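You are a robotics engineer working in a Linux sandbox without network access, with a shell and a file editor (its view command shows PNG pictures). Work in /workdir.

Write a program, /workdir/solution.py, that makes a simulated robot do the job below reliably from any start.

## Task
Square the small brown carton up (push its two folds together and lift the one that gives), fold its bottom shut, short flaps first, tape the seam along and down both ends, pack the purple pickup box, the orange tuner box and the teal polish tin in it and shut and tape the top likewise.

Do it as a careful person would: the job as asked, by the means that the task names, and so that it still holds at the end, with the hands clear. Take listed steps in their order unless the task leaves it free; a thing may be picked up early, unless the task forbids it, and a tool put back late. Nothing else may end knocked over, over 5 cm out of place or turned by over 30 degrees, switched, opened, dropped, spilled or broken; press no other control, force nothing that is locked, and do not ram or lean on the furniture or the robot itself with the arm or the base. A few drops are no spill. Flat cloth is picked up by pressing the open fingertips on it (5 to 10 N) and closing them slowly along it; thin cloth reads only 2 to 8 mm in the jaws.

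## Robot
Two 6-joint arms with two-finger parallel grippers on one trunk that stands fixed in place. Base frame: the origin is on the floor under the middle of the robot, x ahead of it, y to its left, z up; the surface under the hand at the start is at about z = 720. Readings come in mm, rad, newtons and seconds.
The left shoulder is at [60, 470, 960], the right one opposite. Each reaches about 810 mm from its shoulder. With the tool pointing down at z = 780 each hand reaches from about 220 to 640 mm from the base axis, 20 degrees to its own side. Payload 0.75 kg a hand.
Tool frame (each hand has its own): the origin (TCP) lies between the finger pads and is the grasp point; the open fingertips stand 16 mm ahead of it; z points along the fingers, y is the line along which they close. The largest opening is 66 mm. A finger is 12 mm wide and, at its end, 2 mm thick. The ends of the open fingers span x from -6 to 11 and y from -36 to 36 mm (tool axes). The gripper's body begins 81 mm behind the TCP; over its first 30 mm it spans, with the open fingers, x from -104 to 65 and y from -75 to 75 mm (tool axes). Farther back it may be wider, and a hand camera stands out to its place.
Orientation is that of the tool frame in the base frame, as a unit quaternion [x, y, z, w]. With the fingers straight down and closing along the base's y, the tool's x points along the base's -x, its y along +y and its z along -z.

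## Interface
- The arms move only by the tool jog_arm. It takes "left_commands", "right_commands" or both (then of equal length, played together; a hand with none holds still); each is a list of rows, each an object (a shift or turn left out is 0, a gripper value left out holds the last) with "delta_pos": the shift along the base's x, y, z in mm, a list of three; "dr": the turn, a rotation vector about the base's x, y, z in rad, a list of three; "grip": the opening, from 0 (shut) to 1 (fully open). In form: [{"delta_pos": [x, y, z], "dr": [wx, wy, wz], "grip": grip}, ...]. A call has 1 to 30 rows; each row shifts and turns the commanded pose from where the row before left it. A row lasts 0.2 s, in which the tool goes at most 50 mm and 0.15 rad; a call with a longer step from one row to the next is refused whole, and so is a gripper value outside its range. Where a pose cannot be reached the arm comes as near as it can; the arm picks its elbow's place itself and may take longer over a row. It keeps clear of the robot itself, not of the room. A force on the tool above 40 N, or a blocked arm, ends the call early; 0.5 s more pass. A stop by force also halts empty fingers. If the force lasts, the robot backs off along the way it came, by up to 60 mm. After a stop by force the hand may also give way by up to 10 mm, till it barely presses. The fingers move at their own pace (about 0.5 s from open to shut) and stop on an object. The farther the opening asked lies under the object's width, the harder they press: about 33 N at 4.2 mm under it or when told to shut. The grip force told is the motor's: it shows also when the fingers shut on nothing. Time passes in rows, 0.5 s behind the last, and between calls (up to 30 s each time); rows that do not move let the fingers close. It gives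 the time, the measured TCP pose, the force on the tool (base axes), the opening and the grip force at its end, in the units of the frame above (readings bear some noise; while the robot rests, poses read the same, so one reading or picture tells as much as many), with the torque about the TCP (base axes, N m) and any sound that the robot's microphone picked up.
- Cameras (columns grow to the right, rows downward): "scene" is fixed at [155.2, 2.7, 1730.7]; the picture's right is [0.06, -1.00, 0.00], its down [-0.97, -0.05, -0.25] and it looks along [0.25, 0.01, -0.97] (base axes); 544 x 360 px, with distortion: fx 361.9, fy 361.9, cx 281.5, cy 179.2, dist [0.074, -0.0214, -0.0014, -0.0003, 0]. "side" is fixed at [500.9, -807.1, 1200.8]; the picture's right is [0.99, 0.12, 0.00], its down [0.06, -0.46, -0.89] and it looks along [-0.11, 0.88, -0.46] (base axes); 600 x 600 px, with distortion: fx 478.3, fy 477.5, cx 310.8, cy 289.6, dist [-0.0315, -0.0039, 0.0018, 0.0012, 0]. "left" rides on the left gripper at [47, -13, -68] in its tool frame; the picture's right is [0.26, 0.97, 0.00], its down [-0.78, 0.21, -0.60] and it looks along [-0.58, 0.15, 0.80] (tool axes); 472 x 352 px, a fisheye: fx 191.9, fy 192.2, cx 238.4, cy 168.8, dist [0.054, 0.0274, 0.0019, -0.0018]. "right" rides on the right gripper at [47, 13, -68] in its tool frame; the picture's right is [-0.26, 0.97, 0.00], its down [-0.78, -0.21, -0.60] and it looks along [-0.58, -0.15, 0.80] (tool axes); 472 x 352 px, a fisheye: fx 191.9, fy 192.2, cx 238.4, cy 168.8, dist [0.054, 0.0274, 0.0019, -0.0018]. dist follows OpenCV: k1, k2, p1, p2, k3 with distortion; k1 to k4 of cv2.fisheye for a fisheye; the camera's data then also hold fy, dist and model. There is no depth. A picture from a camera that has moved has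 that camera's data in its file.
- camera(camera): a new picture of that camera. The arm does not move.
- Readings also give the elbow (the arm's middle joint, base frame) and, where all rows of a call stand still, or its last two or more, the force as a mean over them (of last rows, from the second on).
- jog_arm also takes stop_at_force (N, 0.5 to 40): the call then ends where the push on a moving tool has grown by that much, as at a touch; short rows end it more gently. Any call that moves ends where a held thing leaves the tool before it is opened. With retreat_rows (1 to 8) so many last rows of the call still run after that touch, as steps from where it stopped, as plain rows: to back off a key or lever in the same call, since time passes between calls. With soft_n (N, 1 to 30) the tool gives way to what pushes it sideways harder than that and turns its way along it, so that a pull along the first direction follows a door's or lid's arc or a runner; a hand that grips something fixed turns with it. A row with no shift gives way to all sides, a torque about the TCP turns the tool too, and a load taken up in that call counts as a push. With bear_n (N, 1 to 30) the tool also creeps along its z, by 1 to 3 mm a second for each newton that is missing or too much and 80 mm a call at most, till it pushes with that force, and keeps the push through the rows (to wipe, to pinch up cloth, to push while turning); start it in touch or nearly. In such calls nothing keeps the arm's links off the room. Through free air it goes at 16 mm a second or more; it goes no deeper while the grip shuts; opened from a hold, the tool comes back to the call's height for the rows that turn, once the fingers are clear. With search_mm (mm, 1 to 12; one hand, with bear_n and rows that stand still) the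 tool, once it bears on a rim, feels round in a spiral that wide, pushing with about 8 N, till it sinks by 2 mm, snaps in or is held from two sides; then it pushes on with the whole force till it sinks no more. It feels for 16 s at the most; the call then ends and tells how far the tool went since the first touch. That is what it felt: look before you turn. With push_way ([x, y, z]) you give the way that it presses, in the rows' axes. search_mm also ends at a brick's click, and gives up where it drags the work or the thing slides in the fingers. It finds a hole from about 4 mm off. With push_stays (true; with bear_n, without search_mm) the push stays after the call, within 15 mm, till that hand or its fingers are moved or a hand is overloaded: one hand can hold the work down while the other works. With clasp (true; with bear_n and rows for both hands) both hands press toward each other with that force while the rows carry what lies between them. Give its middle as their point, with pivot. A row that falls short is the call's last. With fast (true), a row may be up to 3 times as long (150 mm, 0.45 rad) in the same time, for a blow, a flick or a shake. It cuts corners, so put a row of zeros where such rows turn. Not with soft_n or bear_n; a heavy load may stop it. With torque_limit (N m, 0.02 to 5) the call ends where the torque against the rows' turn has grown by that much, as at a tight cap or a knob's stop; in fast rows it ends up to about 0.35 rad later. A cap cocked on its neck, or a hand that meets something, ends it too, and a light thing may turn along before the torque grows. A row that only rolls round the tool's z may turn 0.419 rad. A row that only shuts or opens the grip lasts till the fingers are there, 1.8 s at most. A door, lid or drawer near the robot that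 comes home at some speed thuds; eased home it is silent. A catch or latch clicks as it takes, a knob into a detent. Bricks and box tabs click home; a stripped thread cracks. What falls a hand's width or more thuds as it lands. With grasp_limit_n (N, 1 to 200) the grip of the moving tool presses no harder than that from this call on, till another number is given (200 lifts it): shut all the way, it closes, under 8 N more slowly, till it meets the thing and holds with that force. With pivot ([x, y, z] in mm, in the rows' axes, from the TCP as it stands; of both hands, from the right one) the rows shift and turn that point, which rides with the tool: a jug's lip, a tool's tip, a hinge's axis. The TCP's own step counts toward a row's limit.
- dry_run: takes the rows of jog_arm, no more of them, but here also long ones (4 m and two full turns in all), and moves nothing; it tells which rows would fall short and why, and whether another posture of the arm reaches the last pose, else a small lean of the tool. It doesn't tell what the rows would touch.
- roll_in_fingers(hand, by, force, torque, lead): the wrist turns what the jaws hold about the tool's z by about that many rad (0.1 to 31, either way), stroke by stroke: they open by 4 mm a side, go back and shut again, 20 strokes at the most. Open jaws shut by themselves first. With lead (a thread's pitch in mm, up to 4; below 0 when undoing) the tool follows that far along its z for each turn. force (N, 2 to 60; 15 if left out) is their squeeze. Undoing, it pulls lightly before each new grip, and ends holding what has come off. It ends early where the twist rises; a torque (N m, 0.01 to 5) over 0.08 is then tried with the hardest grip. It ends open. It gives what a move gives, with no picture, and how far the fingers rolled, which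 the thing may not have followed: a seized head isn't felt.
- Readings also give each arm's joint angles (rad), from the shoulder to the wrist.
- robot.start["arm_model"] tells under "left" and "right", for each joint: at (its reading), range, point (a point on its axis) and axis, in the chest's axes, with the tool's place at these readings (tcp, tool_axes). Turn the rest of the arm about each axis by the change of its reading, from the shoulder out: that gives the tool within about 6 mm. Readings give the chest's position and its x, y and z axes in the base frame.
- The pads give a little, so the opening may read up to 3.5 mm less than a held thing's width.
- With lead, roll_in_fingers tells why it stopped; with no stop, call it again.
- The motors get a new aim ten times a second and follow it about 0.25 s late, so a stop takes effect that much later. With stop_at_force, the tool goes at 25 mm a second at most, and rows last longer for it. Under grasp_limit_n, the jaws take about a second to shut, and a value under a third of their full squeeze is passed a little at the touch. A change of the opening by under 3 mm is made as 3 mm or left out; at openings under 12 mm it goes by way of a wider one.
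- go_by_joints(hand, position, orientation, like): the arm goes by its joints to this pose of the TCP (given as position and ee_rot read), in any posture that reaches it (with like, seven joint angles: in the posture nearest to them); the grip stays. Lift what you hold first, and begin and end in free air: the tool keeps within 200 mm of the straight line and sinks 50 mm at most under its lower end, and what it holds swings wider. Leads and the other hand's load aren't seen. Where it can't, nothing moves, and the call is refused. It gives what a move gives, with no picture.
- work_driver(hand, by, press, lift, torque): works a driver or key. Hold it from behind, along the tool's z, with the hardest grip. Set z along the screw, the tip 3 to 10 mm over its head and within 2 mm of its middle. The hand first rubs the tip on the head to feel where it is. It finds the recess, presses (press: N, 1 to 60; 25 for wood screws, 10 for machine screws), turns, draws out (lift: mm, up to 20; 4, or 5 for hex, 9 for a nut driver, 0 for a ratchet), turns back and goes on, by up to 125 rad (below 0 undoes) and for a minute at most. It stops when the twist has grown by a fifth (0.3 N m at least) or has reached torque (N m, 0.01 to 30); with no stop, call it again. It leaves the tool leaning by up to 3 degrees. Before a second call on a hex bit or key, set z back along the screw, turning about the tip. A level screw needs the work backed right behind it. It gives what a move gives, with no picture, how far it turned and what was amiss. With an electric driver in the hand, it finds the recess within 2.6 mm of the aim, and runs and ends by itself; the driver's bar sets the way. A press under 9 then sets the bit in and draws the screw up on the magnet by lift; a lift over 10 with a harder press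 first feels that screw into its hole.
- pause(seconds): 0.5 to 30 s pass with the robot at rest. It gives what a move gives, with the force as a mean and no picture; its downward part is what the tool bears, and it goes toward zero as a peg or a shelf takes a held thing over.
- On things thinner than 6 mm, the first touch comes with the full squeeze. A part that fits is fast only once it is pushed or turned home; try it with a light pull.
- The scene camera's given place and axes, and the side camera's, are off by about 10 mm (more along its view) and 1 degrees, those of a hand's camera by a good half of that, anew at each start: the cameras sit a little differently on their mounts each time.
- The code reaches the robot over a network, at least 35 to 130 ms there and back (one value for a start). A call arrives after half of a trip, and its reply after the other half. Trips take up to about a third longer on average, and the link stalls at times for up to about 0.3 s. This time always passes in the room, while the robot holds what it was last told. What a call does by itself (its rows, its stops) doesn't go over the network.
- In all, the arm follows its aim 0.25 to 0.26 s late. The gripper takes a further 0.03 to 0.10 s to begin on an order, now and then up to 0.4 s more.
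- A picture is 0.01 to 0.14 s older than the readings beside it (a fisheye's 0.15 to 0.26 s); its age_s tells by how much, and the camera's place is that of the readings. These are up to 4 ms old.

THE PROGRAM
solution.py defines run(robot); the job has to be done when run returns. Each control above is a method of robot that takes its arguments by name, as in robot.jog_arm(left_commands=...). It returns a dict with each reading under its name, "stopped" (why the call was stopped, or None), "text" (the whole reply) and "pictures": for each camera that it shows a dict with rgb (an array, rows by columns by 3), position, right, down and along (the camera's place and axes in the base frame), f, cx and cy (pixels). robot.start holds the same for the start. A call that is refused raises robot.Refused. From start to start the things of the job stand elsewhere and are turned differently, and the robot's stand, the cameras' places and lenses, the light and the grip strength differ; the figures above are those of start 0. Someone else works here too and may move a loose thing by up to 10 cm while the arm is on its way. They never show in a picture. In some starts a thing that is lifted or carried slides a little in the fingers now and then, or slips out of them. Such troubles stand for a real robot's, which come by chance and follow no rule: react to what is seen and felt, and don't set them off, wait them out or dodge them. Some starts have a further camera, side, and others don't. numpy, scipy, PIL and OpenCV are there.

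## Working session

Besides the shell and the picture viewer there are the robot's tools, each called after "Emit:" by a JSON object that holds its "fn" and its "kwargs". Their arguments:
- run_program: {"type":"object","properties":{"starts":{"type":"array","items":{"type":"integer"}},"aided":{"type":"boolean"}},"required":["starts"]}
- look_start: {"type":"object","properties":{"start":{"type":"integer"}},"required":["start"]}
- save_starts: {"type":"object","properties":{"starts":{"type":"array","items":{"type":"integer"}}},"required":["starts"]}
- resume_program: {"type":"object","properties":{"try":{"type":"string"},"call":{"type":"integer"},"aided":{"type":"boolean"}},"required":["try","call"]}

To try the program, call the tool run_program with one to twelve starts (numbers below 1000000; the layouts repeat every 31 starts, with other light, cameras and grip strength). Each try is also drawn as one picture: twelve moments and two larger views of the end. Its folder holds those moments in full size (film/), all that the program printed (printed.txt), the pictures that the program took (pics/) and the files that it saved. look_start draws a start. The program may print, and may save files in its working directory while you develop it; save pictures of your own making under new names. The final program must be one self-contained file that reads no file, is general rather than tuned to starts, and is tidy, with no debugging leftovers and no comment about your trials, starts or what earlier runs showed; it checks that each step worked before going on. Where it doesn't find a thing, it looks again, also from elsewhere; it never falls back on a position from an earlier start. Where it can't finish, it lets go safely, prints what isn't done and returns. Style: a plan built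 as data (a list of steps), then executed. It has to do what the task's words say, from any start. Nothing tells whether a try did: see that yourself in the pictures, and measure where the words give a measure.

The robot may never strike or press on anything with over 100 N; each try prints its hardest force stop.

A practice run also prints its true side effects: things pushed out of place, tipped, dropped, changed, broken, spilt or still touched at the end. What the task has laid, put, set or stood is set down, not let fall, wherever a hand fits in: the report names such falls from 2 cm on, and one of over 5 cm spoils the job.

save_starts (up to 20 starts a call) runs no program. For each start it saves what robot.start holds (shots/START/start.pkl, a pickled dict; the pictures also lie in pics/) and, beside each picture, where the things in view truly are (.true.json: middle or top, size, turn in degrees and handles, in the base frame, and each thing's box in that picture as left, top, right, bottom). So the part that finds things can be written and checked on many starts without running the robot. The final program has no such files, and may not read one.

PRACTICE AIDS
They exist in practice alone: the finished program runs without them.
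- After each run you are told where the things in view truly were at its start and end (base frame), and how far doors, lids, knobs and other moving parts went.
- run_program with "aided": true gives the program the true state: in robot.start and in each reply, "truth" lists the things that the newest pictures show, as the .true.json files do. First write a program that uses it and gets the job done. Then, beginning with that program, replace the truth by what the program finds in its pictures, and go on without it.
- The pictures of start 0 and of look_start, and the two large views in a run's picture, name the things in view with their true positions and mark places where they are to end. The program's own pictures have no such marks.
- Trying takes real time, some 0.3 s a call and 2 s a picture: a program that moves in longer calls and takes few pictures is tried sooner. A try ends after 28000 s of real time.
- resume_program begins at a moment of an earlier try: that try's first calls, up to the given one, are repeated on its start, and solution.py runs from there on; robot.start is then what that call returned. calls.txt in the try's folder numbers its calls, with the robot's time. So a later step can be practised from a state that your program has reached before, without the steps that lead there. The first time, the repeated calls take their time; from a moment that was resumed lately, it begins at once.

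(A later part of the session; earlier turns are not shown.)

```bash
cd /workdir; cat src/j_pack.py src/f_job.py
```

```text
# ---------------------------------------------------------------------------------------------------------------------
# Turning the carton over and packing it
# ---------------------------------------------------------------------------------------------------------------------
TURNING, PACKING = (385, -125, -70), (412, -200, -52)
AXLE, FLOOR = 60, TABLE + 2 * CARD
SLOTS = {'purple box': 54, 'orange box': -54, 'tin': 0}


def clasping(carton, stance, height, angle, back, push):
    """The left tip, on which the carton turns, and the right fingers, which turn it by its other end wall."""
    along, middle = carton.axes[:, 0], at_height(carton.middle, TABLE + height)
    half = along * (LONG / 2 + CARD + back)
    driver = turn(along, angle) @ aim(carton.yaw + 180, 90 - 12 * cosd(angle), 180)
    return (Pose.touching(middle - half + Z * 8, aim(carton.yaw + stance[0], stance[1]), TIP_HIGH, 0, along * push),
            Pose.touching(middle + half, driver, TIP, 40, -along * push))


def turning(carton, stance):
    start = 2 * LONG_HINGE + FLAP - AXLE
    return [clasping(carton, stance, *stage) for stage in (
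        (start + 60, 0, 45, 0), (start, 0, 25, 0), (start, 0, 4, 0), (start, 0, 0, 13),
        *((180, angle, 0, 13) for angle in range(0, 181, 15)),
        (AXLE + 35, 180, 0, 13), (AXLE, 180, 0, 13), (AXLE, 180, 0, 1), (AXLE + 4, 180, 30, 0), (AXLE + 150, 180, 45, 0))]


def turn_over(job):
    def stance_for(carton):
        return min(((round(job.effort(job.both(turning(carton, stance)), 'carton'), 1), stance)
                    for stance in product((-15, -25, 0, 15), (54, 48, 60))), key=lambda found: found[0])

    def site_cost(place):
        carton = standing_carton(*place, BOTTOM)
        return (job.effort(job.both(turning(carton, (-15, 54))), 'carton') + lack(room_for(carton, job.obstacles('carton')), 36)
                + job.effort({hand: [cornering(carton, hand, 52, 45)] for hand in job.hands}, 'carton')
                + norm(np.subtract(place, TURNING) / (400, 400, 100)))

    if job.carton.upper_end == TOP:
        return
    least, place = descend(site_cost, TURNING, (24, 24, 8))
    log('  turning at', place, '%.2f' % least)
    bring(job, *place)
    stance = stance_for(job.carton)[1]
    for hand, path in job.both(turning(job.carton, stance)).items():
        job.reach(hand, path, 'carton')
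    carton = job.check('carton', *job.hands)
    _, ready, near, clasped, lifted, *rolls, low, down, eased, back, clear = turning(carton, stance)
    job.settle(job.both([ready]))
    job.move(job.both([near, clasped]), speed=25)
    sh(job, 'clasped %s' % (stance,), *job.hands)
    job.move(job.both([lifted]), speed=50)
    sh(job, 'lifted', *job.hands)
    for k in range(0, 12, 4):
        job.move(job.both(rolls[k:k + 4]), spin=28)
        sh(job, 'rolled', *job.hands)
    job.move(job.both([low]), speed=50)
    sh(job, 'low', *job.hands)
    job.move(job.both([down]), speed=20)
    sh(job, 'down', *job.hands)
    job.move(job.both([eased]), speed=30)
    sh(job, 'eased', *job.hands)
    job.move(job.both([back, clear]), speed=70)
    job.things['carton'] = standing_carton(*carton.middle[:2], carton.yaw, TOP)
    job.see('carton')


def astride(thing, side, tilt, ahead=0, depth=8):
    """Open fingers across a box or a tin, with the tool tilted along it or so far to the side of that."""
    return Pose(thing.middle + heading(thing.yaw + side) * ahead + Z * (thing.size[2] / 2 - depth), aim(thing.yaw + side, tilt), JAWS)


def leaning(grip, lean):
    return grip.turned(np.cross(grip.R[:, 1], Z), lean, grip.p - Z * 8)


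def holding(held, thing):
    """The hand's pose that brings the thing in it to this place."""
    R = thing.axes @ held.axes.T
    return Pose(thing.middle - R @ held.middle, R)


def sides_of(thing):
    return range(0, 360, 20 if isinstance(thing, Tin) else 180)


def packing_grip(thing, side):
    """The hand has to keep to the carton's far wall, so it takes a box off its middle."""
    return astride(thing, side, 20, -5 if isinstance(thing, Tin) else 20, -1)


def stowing(carton, held, grip, along):
    """From the grip into the carton, so far along it. Near an end the hand leans, to stay clear of the short flap."""
    far, lean = heading(carton.yaw + 90), 20 * np.sign(along) * (abs(along) > 30)
    end = Pose(carton.middle + carton.axes[:, 0] * along + far * 26, turn(far, -lean) @ aim(carton.yaw + 90, 20))
    end = end + Z * (FLOOR - held.carried(end).boxes()[0].corners()[:, 2].min())
    inward, high = carton.axes[:, 0] * -lean * 0.6, TABLE + 255
    return [replace(grip, p=at_height(grip.p, high), gap=None), replace(end, p=at_height(end.p + inward, high)),
            end + (Z * 60 + inward), end]


def carrying_effort(job, hand, name, grip, path):
    """The cost of taking the thing by the grip and going along the path."""
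    return (strain(hand, [grip.back(65), grip, *path], job.obstacles(name, 'carton', *(other for other in SLOTS if packed(job, other))))[0]
            + lack(hand.clearance(hand.joints_near(grip, hand.joints)[None], [hull_of(job.carton)])[0], 25))


def hull_of(carton):
    return Box(carton.middle + Z * FLAP / 2, carton.axes, vec(LONG, SHORT, 2 * LONG_HINGE + FLAP) + 2 * CARD)


def best_packing(job, name, thing):
    """The least cost at which the right hand packs the thing from where it is, and the side from which it grips."""
    def cost(side):
        grip = packing_grip(thing, side)
        return carrying_effort(job, job.right, name, grip, stowing(job.carton, thing.within(grip), grip, SLOTS[name]))

    outward = azimuth(thing.middle - job.right.shoulder) - thing.yaw
    side = min(sides_of(thing), key=lambda side: abs(wrap(side - outward)))
    return cost(side), side


def pick(job, hand, name, gripping, force, lean=0):
    """Take a box or the tin, after a last look with the hand's own camera. Leaning pads bring it into line with them."""
    job.check(name, hand)
    job.look(name, job.views(hand, fixed=()))
    thing = job.things[name]
    level = gripping(thing)
    grip = leaning(level, lean)
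    job.settle({hand: grip.back(32)}, within=1.5, speed=70)
    job.move({hand: grip}, speed=40)
    ri(job, 'astride', hand, name)
    if hand.miss[2] > 7:
        raise Trouble(f'a finger has landed on the {name}')
    job.grasp(hand, name, thing.size[1] - 6, thing.size[1] + 4, force)
    held, hand.source = job.things.pop(name).within(hand.at), hand.at
    hand.held = replace(held, middle=held.middle * (1, 0, 1), axes=thing.within(level).axes)
    ri(job, 'held', hand, name)


def set_down(job, hand, name, end, gap):
    job.settle({hand: end + Z * 12}, speed=60)
    ri(job, 'low', hand, name)
    if not job.touch(hand, -Z, 12):
        raise Trouble(f'the {name} does not touch down')
    job.shift({hand: -Z * 3}, speed=15)
    ri(job, 'down', hand, name)
    job.things[name] = hand.held.carried(hand.at).laid()
    job.let_go(hand, gap)
    ri(job, 'open', hand, name)


def pass_on(job, name):
    """The left hand sets the thing on a free spot of the table, turned as the right hand needs it."""
    def placed(x, y, yaw):
        return thing.placed(vec(x, y, 0), yaw).laid()

    def path(grip, held, goal):
        return [replace(grip + Z * 62, gap=None), holding(held, goal) + Z * 75, holding(held, goal)]

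    def spot_cost(values):
        goal = placed(*values)
        return (best_packing(job, name, goal)[0] + carrying_effort(job, hand, name, astride(goal, 180, 0), [])
                + lack(room_for(goal, [PLATE, hull_of(job.carton), *job.obstacles(name, 'carton')]), 25))

    def cost(choice):
        yaw, side, tilt, lean = choice
        level = astride(thing, side, tilt)
        grip, goal = leaning(level, lean), placed(x, y, yaw)
        return (carrying_effort(job, hand, name, grip, path(grip, thing.within(level), goal))
                + abs(tilt) / 200 + abs(lean) / 30 + abs(wrap(yaw - thing.yaw)) / 3000)

    hand, thing = job.left, job.things[name]
    least, (x, y, yaw) = minimise(spot_cost, range(250, 440, 45), range(-60, 100, 35), (50, 75))
    yaws, leans = (range(0, 360, 60), [0]) if isinstance(thing, Tin) else ((yaw, yaw + 180), (0, 6, -6, 12, -12))
    yaw, side, tilt, lean = choice = min(product(yaws, sides_of(thing), (0, 12, -12, 24, -24), leans), key=cost)
    log('  spot', np.round([x, y, yaw]), choice[1:], '%.2f %.2f' % (least, cost(choice)))
    level = astride(thing, side, tilt)
    grip = leaning(level, lean)
    job.reach(hand, [grip.back(65), grip, *path(grip, thing.within(level), placed(x, y, yaw))], name, 'carton')
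    pick(job, hand, name, lambda thing: astride(thing, side, tilt), 14, lean)
    *over, end = path(hand.goal, hand.held, placed(x, y, yaw))
    job.move({hand: over}, speed=120)
    set_down(job, hand, name, end, JAWS)
    job.shift({hand: Z * 60}, speed=90)
    job.find_again(name)


def packed(job, name):
    return hull_of(job.carton).distance(job.things[name].middle) < -15


def free_slot(job, name):
    """How far along the carton the thing is to go: the boxes to the ends, the tin midway between them."""
    boxes = [job.things[other] for other in SLOTS if SLOTS[other] and other != name]
    return SLOTS[name] or np.mean([(box.middle - job.carton.middle) @ job.carton.axes[:, 0] for box in boxes])


def pack(job, name):
    hand = job.right
    if packed(job, name):
        return
    bring(job, *PACKING)
    if best_packing(job, name, job.find_again(name))[0] > 0.9:
        pass_on(job, name)
    thing, along = job.things[name], free_slot(job, name)
    side = best_packing(job, name, thing)[1]
    grip = packing_grip(thing, side)
    job.reach(hand, [grip.back(65), grip, *stowing(job.carton, thing.within(grip), grip, along)], 'carton', *SLOTS)
    pick(job, hand, name, lambda thing: packing_grip(thing, side), 200)
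    high, over, inside, end = stowing(job.carton, hand.held, hand.goal, along)
    job.move({hand: [high, over]}, speed=120)
    job.settle({hand: over + -Z * 20})
    ri(job, 'over', hand, name)
    job.move({hand: inside}, speed=60)
    set_down(job, hand, name, end, min(JAWS, thing.size[1] + 12))
    job.move({hand: [inside, over]}, speed=70)
    job.things[name].middle[2] += FLOOR - TABLE
    job.see('carton')
    job.see(name)
    if not packed(job, name):
        raise Trouble(f'the {name} is not in the carton')


# ---------------------------------------------------------------------------------------------------------------------
# What is known of the bench, and the moves and looks that all steps share
# ---------------------------------------------------------------------------------------------------------------------
PARK = (285, 552, 1090, 20, 10, 0)
LOOKOUTS = [(450, 200, 920, -80, 50, 160), (280, -30, 940, 10, 25, -5), (330, 100, 970, -30, 20, 0),
            (420, 220, 920, -125, 35, -35), (270, -30, 930, 20, 50, -130), (260, 290, 920, -80, 30, -25)]


def posture(hand, row):
    """Joint angles for a row of x, y, z, azimuth, tilt and roll of the left hand; mirrored for the right one."""
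    x, y, z, toward, tilt, roll = row
    return hand.track([Pose(vec(x, y * hand.side, z), aim(toward * hand.side, tilt, roll * hand.side))], False)[0][0]


def lack(have, ample):
    """A cost that is 0 where there is ample room and 1 where there is none."""
    return max(0.0, 1 - have / ample) ** 2


def strain(hand, poses, boxes):
    """The cost of following the poses past the boxes, and the joint angles to begin with."""
    options, steps = [], in_step({hand: poses}, 200, 50)[hand]
    hardest = int(np.argmax([norm(pose.force) for pose in steps]))
    for flipped in (False, True):
        q, room = hand.track(steps, flipped)
        cost = lack(room, 0.2) + 0.02 * (flipped != (hand.joints[4] < 0))
        if cost < 30:
            stretch = norm(hand.pose(q[hardest] + hand.give(q[hardest], steps[hardest])).p - hand.pose(q[hardest]).p)
            cost += lack(62 - stretch, 12) + lack(hand.clearance(q, boxes, max(pose.gap or 0 for pose in poses)).min(), 25)
        options.append((cost, q[0]))
    return min(options, key=lambda option: option[0])


def room_for(thing, boxes):
    """How far the thing keeps off the boxes, seen from above."""
    corners = np.array([box.corners() for box in thing.boxes()])[:, BOX_EDGES]
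    points = corners[:, :, :1] + (corners[:, :, 1:] - corners[:, :, :1]) * np.linspace(0, 1, 5)[:, None]
    return min(replace(box, size=box.size + Z * 400).distance(points).min() for box in boxes)


def descend(cost, values, steps):
    """Values near the given ones at which the cost is low, by trying ever shorter steps along each of them."""
    values = np.array(values, float)
    best = cost(values)
    for size in (1, 0.5, 0.25):
        for _ in range(6):
            tries = [values + step * size for step in np.concatenate([np.diag(steps), -np.diag(steps)])]
            costs = [cost(attempt) for attempt in tries]
            if min(costs) >= best:
                break
            best, values = min(costs), tries[int(np.argmin(costs))]
    return best, values


def minimise(cost, *ranges):
    """The least cost and its values, from the best few points of a grid."""
    starts = sorted(product(*ranges), key=cost)[:3]
    return min((descend(cost, start, [(r[1] - r[0]) / 2 for r in ranges]) for start in starts), key=lambda found: found[0])


class Job(Rig):
    def __init__(self, robot):
        super().__init__(robot)
        self.errors = {name: np.zeros(6) for name in ('scene', 'side') if name in robot.start['pictures']}
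        self.things, self.leaflet, self.gun_home, self.gun_left = {}, [], None, None

    @property
    def carton(self):
        return self.things['carton']

    def obstacles(self, *but):
        return self.leaflet + [box for name, thing in self.things.items() if name not in but for box in thing.boxes()]

    def views(self, *hands, fixed=None):
        """New pictures from the hands' cameras and from those that stand still."""
        if hands:
            self.wait(0.5)
        return [view_of(self.call('camera', camera=name)['pictures'][name], name, self.hands, self.errors.get(name))
                for name in [*(self.errors if fixed is None else fixed), *(hand.name for hand in hands)]]

    def park(self, *hands):
        for hand in hands or self.hands:
            if np.abs(posture(hand, PARK) - hand.joints).max() > 0.15:
                self.swing(hand, posture(hand, PARK), self.obstacles(), JAWS)

    def reach(self, hand, poses, *touched):
        """Go to the first pose in a posture from which the hand can follow the rest."""
        cost, q = strain(hand, poses, self.obstacles(*touched))
        if cost > 2.5:
            raise Trouble(f'the {hand.name} hand has no room for its next move')
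        self.swing(hand, q, self.obstacles(), poses[0].gap)

    def grasp(self, hand, what, least, most, force=200):
        self.grip({hand: 0}, grasp_limit_n=force)
        if not least < hand.gap < most:
            raise Trouble(f'the {what} is not between the fingers')
        hand.holds = what

    def effort(self, paths, *touched):
        boxes = self.obstacles(*touched)
        return sum(strain(hand, poses, boxes)[0] for hand, poses in paths.items())

    def both(self, pairs):
        """Paths for the two hands from pairs of poses."""
        return {hand: list(poses) for hand, poses in zip(self.hands, zip(*pairs))}

    def look(self, name, views, guesses=(), radius=0, angle=0):
        """Bring a thing's place up to date, searching so far round the guesses. False if it is not seen there."""
        guesses = list(guesses or [self.things[name]])
        others = [other for key, other in self.things.items() if key not in (name, 'board')]
        if radius:
            afar, yaws = [view for view in views if not view.hand], np.arange(-angle, angle + 1, 3)
            peaks = sorted((peak for guess in guesses for peak in sweep(guess, afar, radius, yaws)), key=lambda peak: -peak[0])
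            guesses = guesses[:1] + [guess for _, guess in peaks[:5]]
        (found,), result = best_fit(guesses, views, others)
        seen = result.match > (0.4 if name == 'carton' else 0.3) and result.count > 12
        if seen:
            self.things[name] = found
        self.noted(name, found, result)
        return seen

    def see(self, name, *guesses):
        """Find a thing again, with the hands out of the way."""
        self.park()
        views = self.views()
        if not any(self.look(name, views, guesses, radius, angle) for radius, angle in ((39, 15), (126, 36), (220, 90))):
            raise Trouble(f'the {name} is not where or as it should be')
        return self.things[name]

    def check(self, name, *hands, fixed=None):
        """A last look at a thing from the hands that are about to touch it."""
        before = self.things[name]
        if not self.look(name, self.views(*hands, fixed=fixed)) or norm(self.things[name].middle - before.middle) > 20:
            raise Trouble(f'the {name} has moved')
        return self.things[name]

    def noted(self, *what):
        pass

    def find(self, name, thing, around, radius):
        """Look for a thing that lies flat: from above, and failing that from the side and with the hands."""
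        def all_views():
            yield from self.views()
            yield from self.views(self.right if name == 'gun' else self.left, fixed=())
            for hand, row in product(self.hands, LOOKOUTS[1:3]):
                self.park(self.other(hand))
                self.swing(hand, posture(hand, row), self.obstacles(), JAWS)
                yield from self.views(hand, fixed=())

        for view in all_views():
            if self.spot_in(view, name, thing, around, radius):
                return
        raise Trouble(f'the {name} is not to be seen')

    def find_again(self, name):
        """Find a box, the tin or the gun near its last place, on the board or beside it."""
        self.park()
        self.find(name, self.things[name], self.things[name].middle, 170)
        thing, (board,) = self.things[name], self.things['board'].boxes()
        if name in goods():
            raised = board.distance(at_height(thing.middle, board.middle[2])) < 0
            self.things[name] = replace(thing, middle=thing.laid().middle + Z * board.size[2] * raised)
        self.park()
        self.look(name, self.views(*[self.right] * (name == 'gun')))
        return self.things[name]

    def spot_in(self, view, name, thing, around, radius):
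        usable = view.usable.copy()
        for box in self.obstacles(name, 'board', *(goods() if name == 'board' else ())):
            view.leave_out(box.corners(), 0)
        found, view.usable = spot(thing, view, around, radius), usable
        if found:
            self.things[name] = found
        return bool(found)


def survey(job):
    """Find all things, and learn from them where the cameras and the fingertips truly are."""
    job.things.clear()
    job.park()
    fixed = job.views()
    job.leaflet = find_leaflet(fixed[0])
    wanted = [('carton', flat_carton(), vec(400, -150, 0), 280), ('board', order_board(), vec(420, 200, 0), 280),
              *((name, thing, vec(420, 200, 0), 330) for name, thing in goods().items()),
              ('gun', Gun(vec(0, 0, TABLE + 29), np.eye(3)), vec(400, -480, 0), 240)]
    for name, *search in wanted:
        if not job.spot_in(fixed[0], name, *search):
            job.find(name, *search)
            job.park()
    views = list(fixed)
    for hand in job.hands:
        for row in LOOKOUTS:
            job.swing(hand, posture(hand, row), job.obstacles(), JAWS)
            views += job.views(hand, fixed=())
        job.park(hand)
    marks = ['carton', 'board', 'purple box', 'orange box']
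    fitted, offs = calibrate([job.things[name] for name in marks], views, job.hands)
    if fixed[0] not in offs or min(sum(view.hand is hand for view in offs) for hand in job.hands) < 4:
        raise Trouble('the pictures do not agree with each other')
    job.errors = {view.name: offs[view] for view in fixed if view in offs}
    job.things.update(zip(marks, fitted))
    views = job.views()
    for name, *search in wanted[:-1]:
        if name not in marks or not job.look(name, views):
            if not job.spot_in(views[0], name, *search):
                job.find(name, *search)
            job.look(name, views)
    job.gun_home = job.gun_left = job.find_again('gun')
```

```bash
cd /workdir; cat src/a_geometry.py src/b_arm.py
```

```text
import re
from copy import copy
from dataclasses import dataclass, replace
from functools import cached_property
from itertools import product

import cv2
import numpy as np
from scipy.spatial.transform import Rotation

# ---------------------------------------------------------------------------------------------------------------------
# Geometry. Lengths are in mm, forces in N, and angles in degrees except those of joints.
# ---------------------------------------------------------------------------------------------------------------------
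X, Y, Z = np.eye(3)
TABLE = 720.0


def vec(*values):
    return np.array(values, float)


def norm(v):
    return np.linalg.norm(v, axis=-1)


def unit(v):
    return v / (norm(v)[..., None] + 1e-12)


def sind(angle):
    return np.sin(np.radians(angle))


def cosd(angle):
    return np.cos(np.radians(angle))


def wrap(angle, full=360.0):
    return (angle + full / 2) % full - full / 2


def heading(angle):
    return vec(cosd(angle), sind(angle), 0)


def azimuth(v):
    return np.degrees(np.arctan2(v[1], v[0]))


def at_height(p, z):
    return vec(p[0], p[1], z)


def rotation(v):
    """The matrix of a rotation vector in degrees."""
    return cv2.Rodrigues(np.radians(np.asarray(v, float)))[0]


def turn(axis, angle):
    return rotation(unit(axis) * angle)


def turn_between(a, b):
    """The rotation vector, in degrees, that takes the axes a to the axes b."""
    return Rotation.from_matrix(b @ a.T).as_rotvec(degrees=True)


def aim(toward, tilt, roll=0):
    """Tool axes that point down, tilted toward an azimuth and then rolled about the fingers."""
    return turn(Z, toward) @ turn(Y, 180 - tilt) @ turn(Z, roll)


CORNERS = np.array(list(product((-1, 1), repeat=3)), float)
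BOX_FACES = [[0, 1, 3, 2], [4, 5, 7, 6], [0, 1, 5, 4], [2, 3, 7, 6], [0, 2, 6, 4], [1, 3, 7, 5]]
BOX_EDGES = [(i, j) for i in range(8) for j in range(i) if i ^ j in (1, 2, 4)]


@dataclass
class Box:
    middle: np.ndarray
    axes: np.ndarray
    size: np.ndarray

    def corners(self):
        return self.middle + CORNERS * self.size / 2 @ self.axes.T

    def distance(self, points):
        """From the surface to the points; below zero inside."""
        d = np.abs((points - self.middle) @ self.axes) - self.size / 2
        return norm(np.maximum(d, 0)) + np.minimum(d.max(axis=-1), 0)


# ---------------------------------------------------------------------------------------------------------------------
# The arms: kinematics, bulk and motion. Poses are true ones; the joints' zero errors are taken out on the way in and out.
# ---------------------------------------------------------------------------------------------------------------------
UPPER_ARM, FOREARM, WRIST, ELBOW_SET = 305.9, 300.0, 199.8, 0.1965
LOWEST, HIGHEST = vec(-3.0, -1.76, 0.09, -3.0, -1.78, -3.0), vec(3.0, 1.168, 3.05, 3.0, 2.145, 3.0)
STIFFNESS = vec(75, 265, 227, 40, 120, 11) * 1000
FRICTION = np.radians([0.2, 0.73, 0.5, 0.2, 0.2, 0.2])
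JAWS = 66.0
TIP, TIP_LOW, TIP_HIGH = vec(2.5, 0, 16), vec(9, 0, 16), vec(-4, 0, 16)
PLATE = Box(vec(-60, 0, 777), np.eye(3), vec(480, 1300, 114))


class Trouble(Exception):
    """A step went wrong in a way that a fresh attempt may mend."""


@dataclass
class Pose:
    """A pose of the tool, with the opening in mm and the force that it is to exert at a point of the tool."""
    p: np.ndarray
    R: np.ndarray
    gap: float = None
    force: np.ndarray = (0, 0, 0)
    contact: np.ndarray = (0, 0, 0)

    @classmethod
    def touching(cls, point, R, contact=TIP, gap=None, force=(0, 0, 0)):
        return cls(point - R @ contact, R, gap, force, contact)

    def __add__(self, shift):
        return replace(self, p=self.p + shift)

    def back(self, distance):
        return self + -self.R[:, 2] * distance

    def point(self, local=None):
        return self.p + self.R @ (self.contact if local is None else local)

    def toward(self, other, share):
        """The pose so far along the straight way of the other's point of contact."""
        a, b = self.point(other.contact), other.point()
        return Pose.touching(a + (b - a) * share, rotation(turn_between(self.R, other.R) * share) @ self.R, other.contact,
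                             other.gap, np.multiply(self.force, 1 - share) + np.multiply(other.force, share))

    def turned(self, axis, angle, about):
        return replace(self, p=about + turn(axis, angle) @ (self.p - about), R=turn(axis, angle) @ self.R)


def in_step(paths, speed, spin):
    """Each hand's poses row by row, so that all reach their next pose together. The first pose is where it stands."""
    rows = {hand: path[:1] for hand, path in paths.items()}
    for i in range(1, max(map(len, paths.values()))):
        legs = {hand: (rows[hand][-1], path[min(i, len(path) - 1)]) for hand, path in paths.items()}
        seconds = max(max(norm(b.p - a.p) / speed, norm(turn_between(a.R, b.R)) / spin,
                          norm(np.subtract(b.force, a.force)) * 2 / speed) for a, b in legs.values())
        count = max(1, int(np.ceil(seconds / 0.2 - 0.01)))
        for hand, (a, b) in legs.items():
            rows[hand] += [a.toward(b, share) for share in np.arange(1, count + 1) / count]
    return rows


def spin(axis, angles):
    """Matrices of turns, in radians, about the y axis (1) or the z axis (2)."""
    i, j = (axis + 1) % 3, (axis + 2) % 3
    m = np.zeros(np.shape(angles) + (3, 3))
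    m[..., axis, axis], m[..., i, i], m[..., j, j] = 1, np.cos(angles), np.cos(angles)
    m[..., j, i], m[..., i, j] = np.sin(angles), -np.sin(angles)
    return m


def gripper_parts(gap, side):
    """Corner points, in the tool's axes, of the fingers, the rail, the two cameras and the motor."""
    def block(xs, ys, zs):
        return list(product(xs, ys, zs))

    fingers = [sum((block((2.5 - w, 2.5 + w), (s * gap / 2, s * (gap / 2 + t)), [z])
                    for z, w, t in ((16, 6.5, 2), (-17, 17, 12), (-50, 28, 22), (-81, 28, 30))), []) for s in (1, -1)]
    mount = [(x, y, z) for x, z in ((-101, -96), (-63, -113), (-111, -117), (-73, -140), (-30, -140)) for y in (-22, 22)]
    return [np.array(part, float) for part in (
        *fingers, block((-35, 35), (-75, -25, 25, 75), (-81, -111)), mount,
        block((29, 65), (-13 * side - 18, -13 * side + 18), (-50, -86)), block((-32, 32), (-35, 35), (-125, -170)))]


class Hand:
    holds = held = source = None

    def __init__(self, name):
        self.name, self.side = name, 1 if name == 'left' else -1
        self.shoulder = vec(60, 470 * self.side, 960)
        self.zero_error, self.mount_error, self.bias, self.sag = np.zeros(6), np.zeros(6), np.zeros(3), np.zeros(3)
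        self.reading = self.at = self.joints = self.force = self.gap = None
        self.goal = self.sent = self.aim = self.lag = None

    def read(self, reply):
        def value(key):
            return np.array(reply[f'{self.name}_{key}'], float)

        self.reading = Pose(value('position'), Rotation.from_quat(value('ee_rot')).as_matrix())
        self.joints = value('joint angles')[[0, 1, 3, 4, 5, 6]] + self.zero_error
        self.force, self.gap = value('ft_force'), float(value('opening'))
        true, told = self.pose(self.joints), self.pose(self.joints - self.zero_error)
        self.at = Pose(self.reading.p + true.p - told.p - self.bias, true.R @ told.R.T @ self.reading.R)

    def halt(self, sent=None):
        """Go on from where the hand stands, after a move that did not run to its end."""
        self.goal, self.sent, self.aim, self.lag = self.at, sent or self.reading, self.joints, np.zeros(6)

    @property
    def miss(self):
        """How far the point of contact lies from where it was sent."""
        return self.at.point(self.goal.contact) - self.goal.point()

    @property
    def load(self):
        return self.held.boxes() if self.held else []

    def carrying(self, held):
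        """A stand-in for planning: this hand with a thing in it, given in the tool's axes."""
        hand = copy(self)
        hand.held = held
        return hand

    def learn(self, error):
        """Take the readings to be off by so much more, as a touch or a look has shown."""
        self.bias, self.at, self.goal = self.bias + error, self.at + -error, self.goal + -error

    def links(self, q):
        """Elbow, wrist, TCP and the axes of forearm, wrist and tool at the joint angles."""
        base = spin(2, -self.side * q[..., 0])
        elbow = self.shoulder + (base @ spin(1, q[..., 1] + ELBOW_SET))[..., 2] * UPPER_ARM
        forearm = base @ spin(1, q[..., 1] + q[..., 2])
        wrist, rolled = elbow + forearm[..., 2] * FOREARM, forearm @ spin(2, -self.side * q[..., 3])
        tool = rolled @ spin(1, q[..., 4]) @ spin(2, -self.side * q[..., 5])
        return elbow, wrist, wrist + tool[..., 2] * WRIST, forearm, rolled, tool

    def pose(self, q):
        links = self.links(q)
        return Pose(links[2], links[5])

    def solve(self, places, axes, flipped):
        """Joint angles for a run of poses, with the wrist bent one way or the other, and the reach left over in mm."""
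        w = places - axes[..., 2] * WRIST - self.shoulder
        toward, span = np.arctan2(w[:, 1], w[:, 0]), norm(w)
        bend = np.arccos(np.clip((span ** 2 - UPPER_ARM ** 2 - FOREARM ** 2) / (2 * UPPER_ARM * FOREARM), -1, 0.995))
        lift = np.arctan2(norm(w[:, :2]), w[:, 2]) - np.arctan2(FOREARM * np.sin(bend), UPPER_ARM + FOREARM * np.cos(bend))
        m = (spin(2, toward) @ spin(1, lift + bend)).transpose(0, 2, 1) @ axes
        s = -1 if flipped else 1
        q = np.column_stack([-self.side * toward, lift - ELBOW_SET, bend + ELBOW_SET,
                             -self.side * np.arctan2(s * m[:, 1, 2], s * m[:, 0, 2]),
                             s * np.arccos(np.clip(m[:, 2, 2], -1, 1)),
                             -self.side * np.arctan2(s * m[:, 2, 1], -s * m[:, 2, 0])])
        return np.unwrap(q, axis=0), 600 - span

    def joints_near(self, pose, near):
        options = [self.solve(pose.p[None], pose.R[None], flipped)[0][0] for flipped in (False, True)]
        return min((near + wrap(q - near, 2 * np.pi) for q in options), key=lambda q: np.abs(q - near).sum())

    def track(self, poses, flipped):
        """The joint angles along the poses, and the least room that they leave to a joint's end or a wild swing."""
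        q, spare = self.solve(np.array([pose.p for pose in poses]), np.array([pose.R for pose in poses]), flipped)
        told = q - self.zero_error
        jump = np.abs(np.diff(q, axis=0, prepend=q[:1])).max()
        return q, min((told - LOWEST).min(), (HIGHEST - told).min(), spare.min() / 100, 0.7 - jump)

    def bulk(self, q, gap=JAWS):
        """Points on the gripper, its load and the forearm for each row of joint angles, and how thick each is."""
        elbow, wrist, tcp, _, _, tool = self.links(q)
        local = np.concatenate(gripper_parts(gap, self.side) + [box.corners() for box in self.load])
        arm = [wrist + (elbow - wrist) * share for share in np.linspace(0, 1, 6)]
        points = np.concatenate([tcp[:, None] + local @ tool.transpose(0, 2, 1), np.stack(arm, 1)], 1)
        return points, np.r_[np.zeros(len(local)), np.full(6, 42)]

    def clearance(self, q, boxes, gap=JAWS):
        """How near the arm comes to any of the boxes, for each row of joint angles."""
        points, thick = self.bulk(q, gap)
        return np.min([(box.distance(points) - thick).min(1) for box in [PLATE, *boxes]], axis=0)

    def boxes(self, q=None):
        """The gripper, its load and the forearm as obstacles for the other arm."""
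        elbow, wrist, tcp, forearm, _, tool = self.links(self.joints if q is None else q)
        parts = [Box((part.max(0) + part.min(0)) / 2, np.eye(3), np.ptp(part, axis=0))
                 for part in gripper_parts(20 if self.held else JAWS, self.side)]
        return [Box(tcp + tool @ box.middle, tool @ box.axes, box.size) for box in parts + self.load] + [
            Box((elbow + wrist) / 2, forearm, vec(80, 80, FOREARM + 80))]

    def give(self, q, goal):
        """How far the soft joints yield to the goal's force and to the weight of the load."""
        elbow, wrist, _, forearm, rolled, tool = self.links(q)
        axes = [-self.side * Z, forearm[:, 1], forearm[:, 1], -self.side * forearm[:, 2], rolled[:, 1], -self.side * tool[:, 2]]
        pivots = np.array([self.shoulder, self.shoulder, elbow, wrist, wrist, wrist])
        moments = np.cross(goal.point() - pivots, goal.force)
        if self.held:
            moments += np.cross(goal.point(self.held.middle) - pivots, Z * self.held.weight)
        return (moments * axes).sum(1) / STIFFNESS

    def commands(self, goals):
        """What to ask for so that the arm passes through the goals with their forces, despite softness and friction."""
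        q, asked = self.joints, []
        for goal in goals:
            q = self.joints_near(goal + (self.bias + self.sag), q)
            aim = q + self.give(q, goal)
            self.goal, self.aim, self.lag = goal, aim, np.clip(self.lag + 8 * (aim - self.aim), -FRICTION, FRICTION)
            asked.append(replace(self.pose(aim + self.lag - self.zero_error), gap=goal.gap))
        return asked


class Rig:
    """Both arms. Moves take a dict from a hand to a pose or a list of poses."""

    def __init__(self, robot):
        self.robot, self.left, self.right = robot, Hand('left'), Hand('right')
        self.hands, self.reply, self.sounds = (self.left, self.right), robot.start, ''
        for hand in self.hands:
            hand.read(robot.start)
            hand.halt()

    def other(self, hand):
        return self.right if hand is self.left else self.left

    def call(self, name, **arguments):
        reply = getattr(self.robot, name)(**arguments)
        if 'left_position' in reply:
            self.reply = reply
            for hand in self.hands:
                hand.read(reply)
        self.sounds += ' '.join(re.findall(r'heard: (.*)', reply['text']))
        return reply

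    def wait(self, seconds):
        self.call('pause', seconds=seconds)

    def send(self, commands, **options):
        """Play commanded poses, a row each. True if a touch that was asked for ended the move."""
        rows = in_step({hand: [hand.sent, *poses] for hand, poses in commands.items()}, 245, 42)
        for first in range(0, len(rows[next(iter(rows))]) - 1, 30):
            parts = {hand: poses[first:first + 31] for hand, poses in rows.items()}
            reply = self.call('jog_arm', **options, **{f'{hand.name}_commands': [
                {'delta_pos': (b.p - a.p).tolist(), 'dr': np.radians(turn_between(a.R, b.R)).tolist(),
                 **({} if b.gap is None else {'grip': float(np.clip(b.gap / JAWS, 0, 1))})}
                for a, b in zip(part, part[1:])] for hand, part in parts.items()})
            short = re.search(r'out of reach[^\n]*?row (\d+)', reply['text'])
            touched = re.search(r'row (\d+).*as was asked', reply['stopped'] or '')
            brushed = re.search(r'row (\d+) \((\w+) hand.*left the tool', reply['stopped'] or '')
            if brushed and not getattr(self, brushed[2]).holds:
                for hand in parts:
                    hand.sent = hand.reading
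                return self.send({hand: poses[first + int(brushed[1]):] for hand, poses in rows.items()}, **options)
            for hand, part in parts.items():
                if touched:
                    a, b = part[int(touched[1]) - 1:][:2]
                    way = unit(b.p - a.p)
                    hand.halt(Pose(a.p + way * ((hand.reading.p - a.p) @ way), b.R))
                elif reply['stopped'] or f'{hand.name} hand out of reach' in reply['text']:
                    hand.halt()
                elif short:
                    hand.halt(part[int(short[1])])
                else:
                    hand.sent = part[-1]
            if touched:
                return True
            if reply['stopped'] or short:
                raise Trouble(reply['stopped'] or 'a pose was out of reach')
        return False

    def move(self, goals, speed=150, spin=35, **options):
        paths = {hand: [hand.goal, *(poses if isinstance(poses, list) else [poses])] for hand, poses in goals.items()}
        return self.send({hand: hand.commands(rows[1:]) for hand, rows in in_step(paths, speed, spin).items()}, **options)

    def shift(self, shifts, **options):
        return self.move({hand: replace(hand.goal + by, gap=None, force=(0, 0, 0)) for hand, by in shifts.items()}, **options)

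    def grip(self, gaps, **options):
        self.send({hand: [replace(hand.sent, gap=gap)] for hand, gap in gaps.items()}, **options)

    def let_go(self, hand, gap):
        hand.holds = hand.held = None
        self.grip({hand: gap})

    def settle(self, goals, within=2.0, rounds=2, **options):
        """Move, then take up the sag that the readings show."""
        self.move(goals, **options)
        for _ in range(rounds):
            off = {hand: replace(hand.goal, gap=None) for hand in goals if norm(hand.miss) > within}
            if not off:
                break
            for hand in off:
                hand.sag = np.clip(hand.sag - hand.miss, -30, 30)
            self.move(off)

    def release(self, *hands):
        """Stop pushing, and stay where the hands are."""
        for hand in hands:
            hand.sag = np.zeros(3)
        self.move({hand: hand.at for hand in hands}, speed=60)

    def touch(self, hand, way, expected, beyond=12, force=3):
        """Feel along the way for something that should lie so far ahead. A stop well short of it is only friction."""
        start = hand.at.p
        for _ in range(3):
            self.shift({hand: way * 2.5}, speed=12)
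            if not self.shift({hand: way * (expected + beyond - (hand.at.p - start) @ way)}, speed=12, stop_at_force=force):
                return False
            if (hand.at.p - start) @ way > expected - 8:
                break
            force += 1.5
        return True

    def feel(self, hand, pose, way=-Z):
        """Move on till the hand touches as it would in the pose, and learn from that where it is."""
        if not self.touch(hand, way, (pose.p - hand.at.p) @ way):
            raise Trouble(f'the {hand.name} hand does not touch where it should')
        hand.learn(way * ((hand.at.p - pose.p) @ way))

    def routes(self, hand, goal, boxes):
        """Ways by the joints to the goal's joint angles, with the shoulder drawn back more or less, the best first."""
        boxes, found = [*boxes, *self.other(hand).boxes(), Box(vec(500, 0, TABLE - 50), np.eye(3), vec(2e3, 3e3, 100))], []
        for lifts in product((0, 0.14, 0.3, 0.5), repeat=2):
            stops = [q - vec(0, lift, 0, 0, 0, 0) for q, lift in zip((hand.joints, goal), lifts)]
            legs = [np.linspace(a, b, int(np.abs(b - a).max() / 0.09) + 2)
                    for a, b in zip([hand.joints, *stops], [*stops, goal])]
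            room = hand.clearance(np.concatenate(legs), boxes)
            gone = np.cumsum(np.abs(np.diff(np.concatenate(legs), axis=0, prepend=[hand.joints])).max(1))
            wanted = np.minimum(np.minimum(room[0] - 4 + gone * 60, room[-1] - 4 + (gone[-1] - gone) * 60), 40)
            flips = stops[0][4] * stops[1][4] < 0
            fault = max(0, (wanted - room).max(), flips * (70 - hand.clearance(legs[1], boxes).min()) / 2)
            found.append((fault + 4 * sum(lifts), fault, flips, legs))
        return [route[1:] for route in sorted(found, key=lambda route: route[0])]

    def swing(self, hand, goal, boxes, gap=None, speed=220):
        """Go through free air to the goal's joint angles."""
        hand.learn(-hand.bias)
        hand.sag, hand.goal = np.zeros(3), hand.at
        for fault, flips, legs in self.routes(hand, goal, boxes)[:6]:
            if fault > 28:
                break
            out, across, back = [[replace(hand.pose(q), gap=gap) for q in leg[1:]] for leg in legs]
            if not flips:
                self.move({hand: out + across + back}, speed, 40)
                return
            self.move({hand: out}, speed, 40)
            told = legs[1][-1] - hand.zero_error
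            try:
                reply = self.call('go_by_joints', hand=hand.name, position=hand.pose(told).p.tolist(),
                                  orientation=Rotation.from_matrix(hand.pose(told).R).as_quat().tolist(),
                                  like=np.insert(told, 2, 0).tolist())
            except self.robot.Refused:
                continue
            hand.halt(None if reply['stopped'] else hand.pose(told))
            if reply['stopped']:
                raise Trouble(reply['stopped'])
            self.move({hand: back}, speed, 40)
            return
        raise Trouble(f'the {hand.name} arm finds no free way')
```

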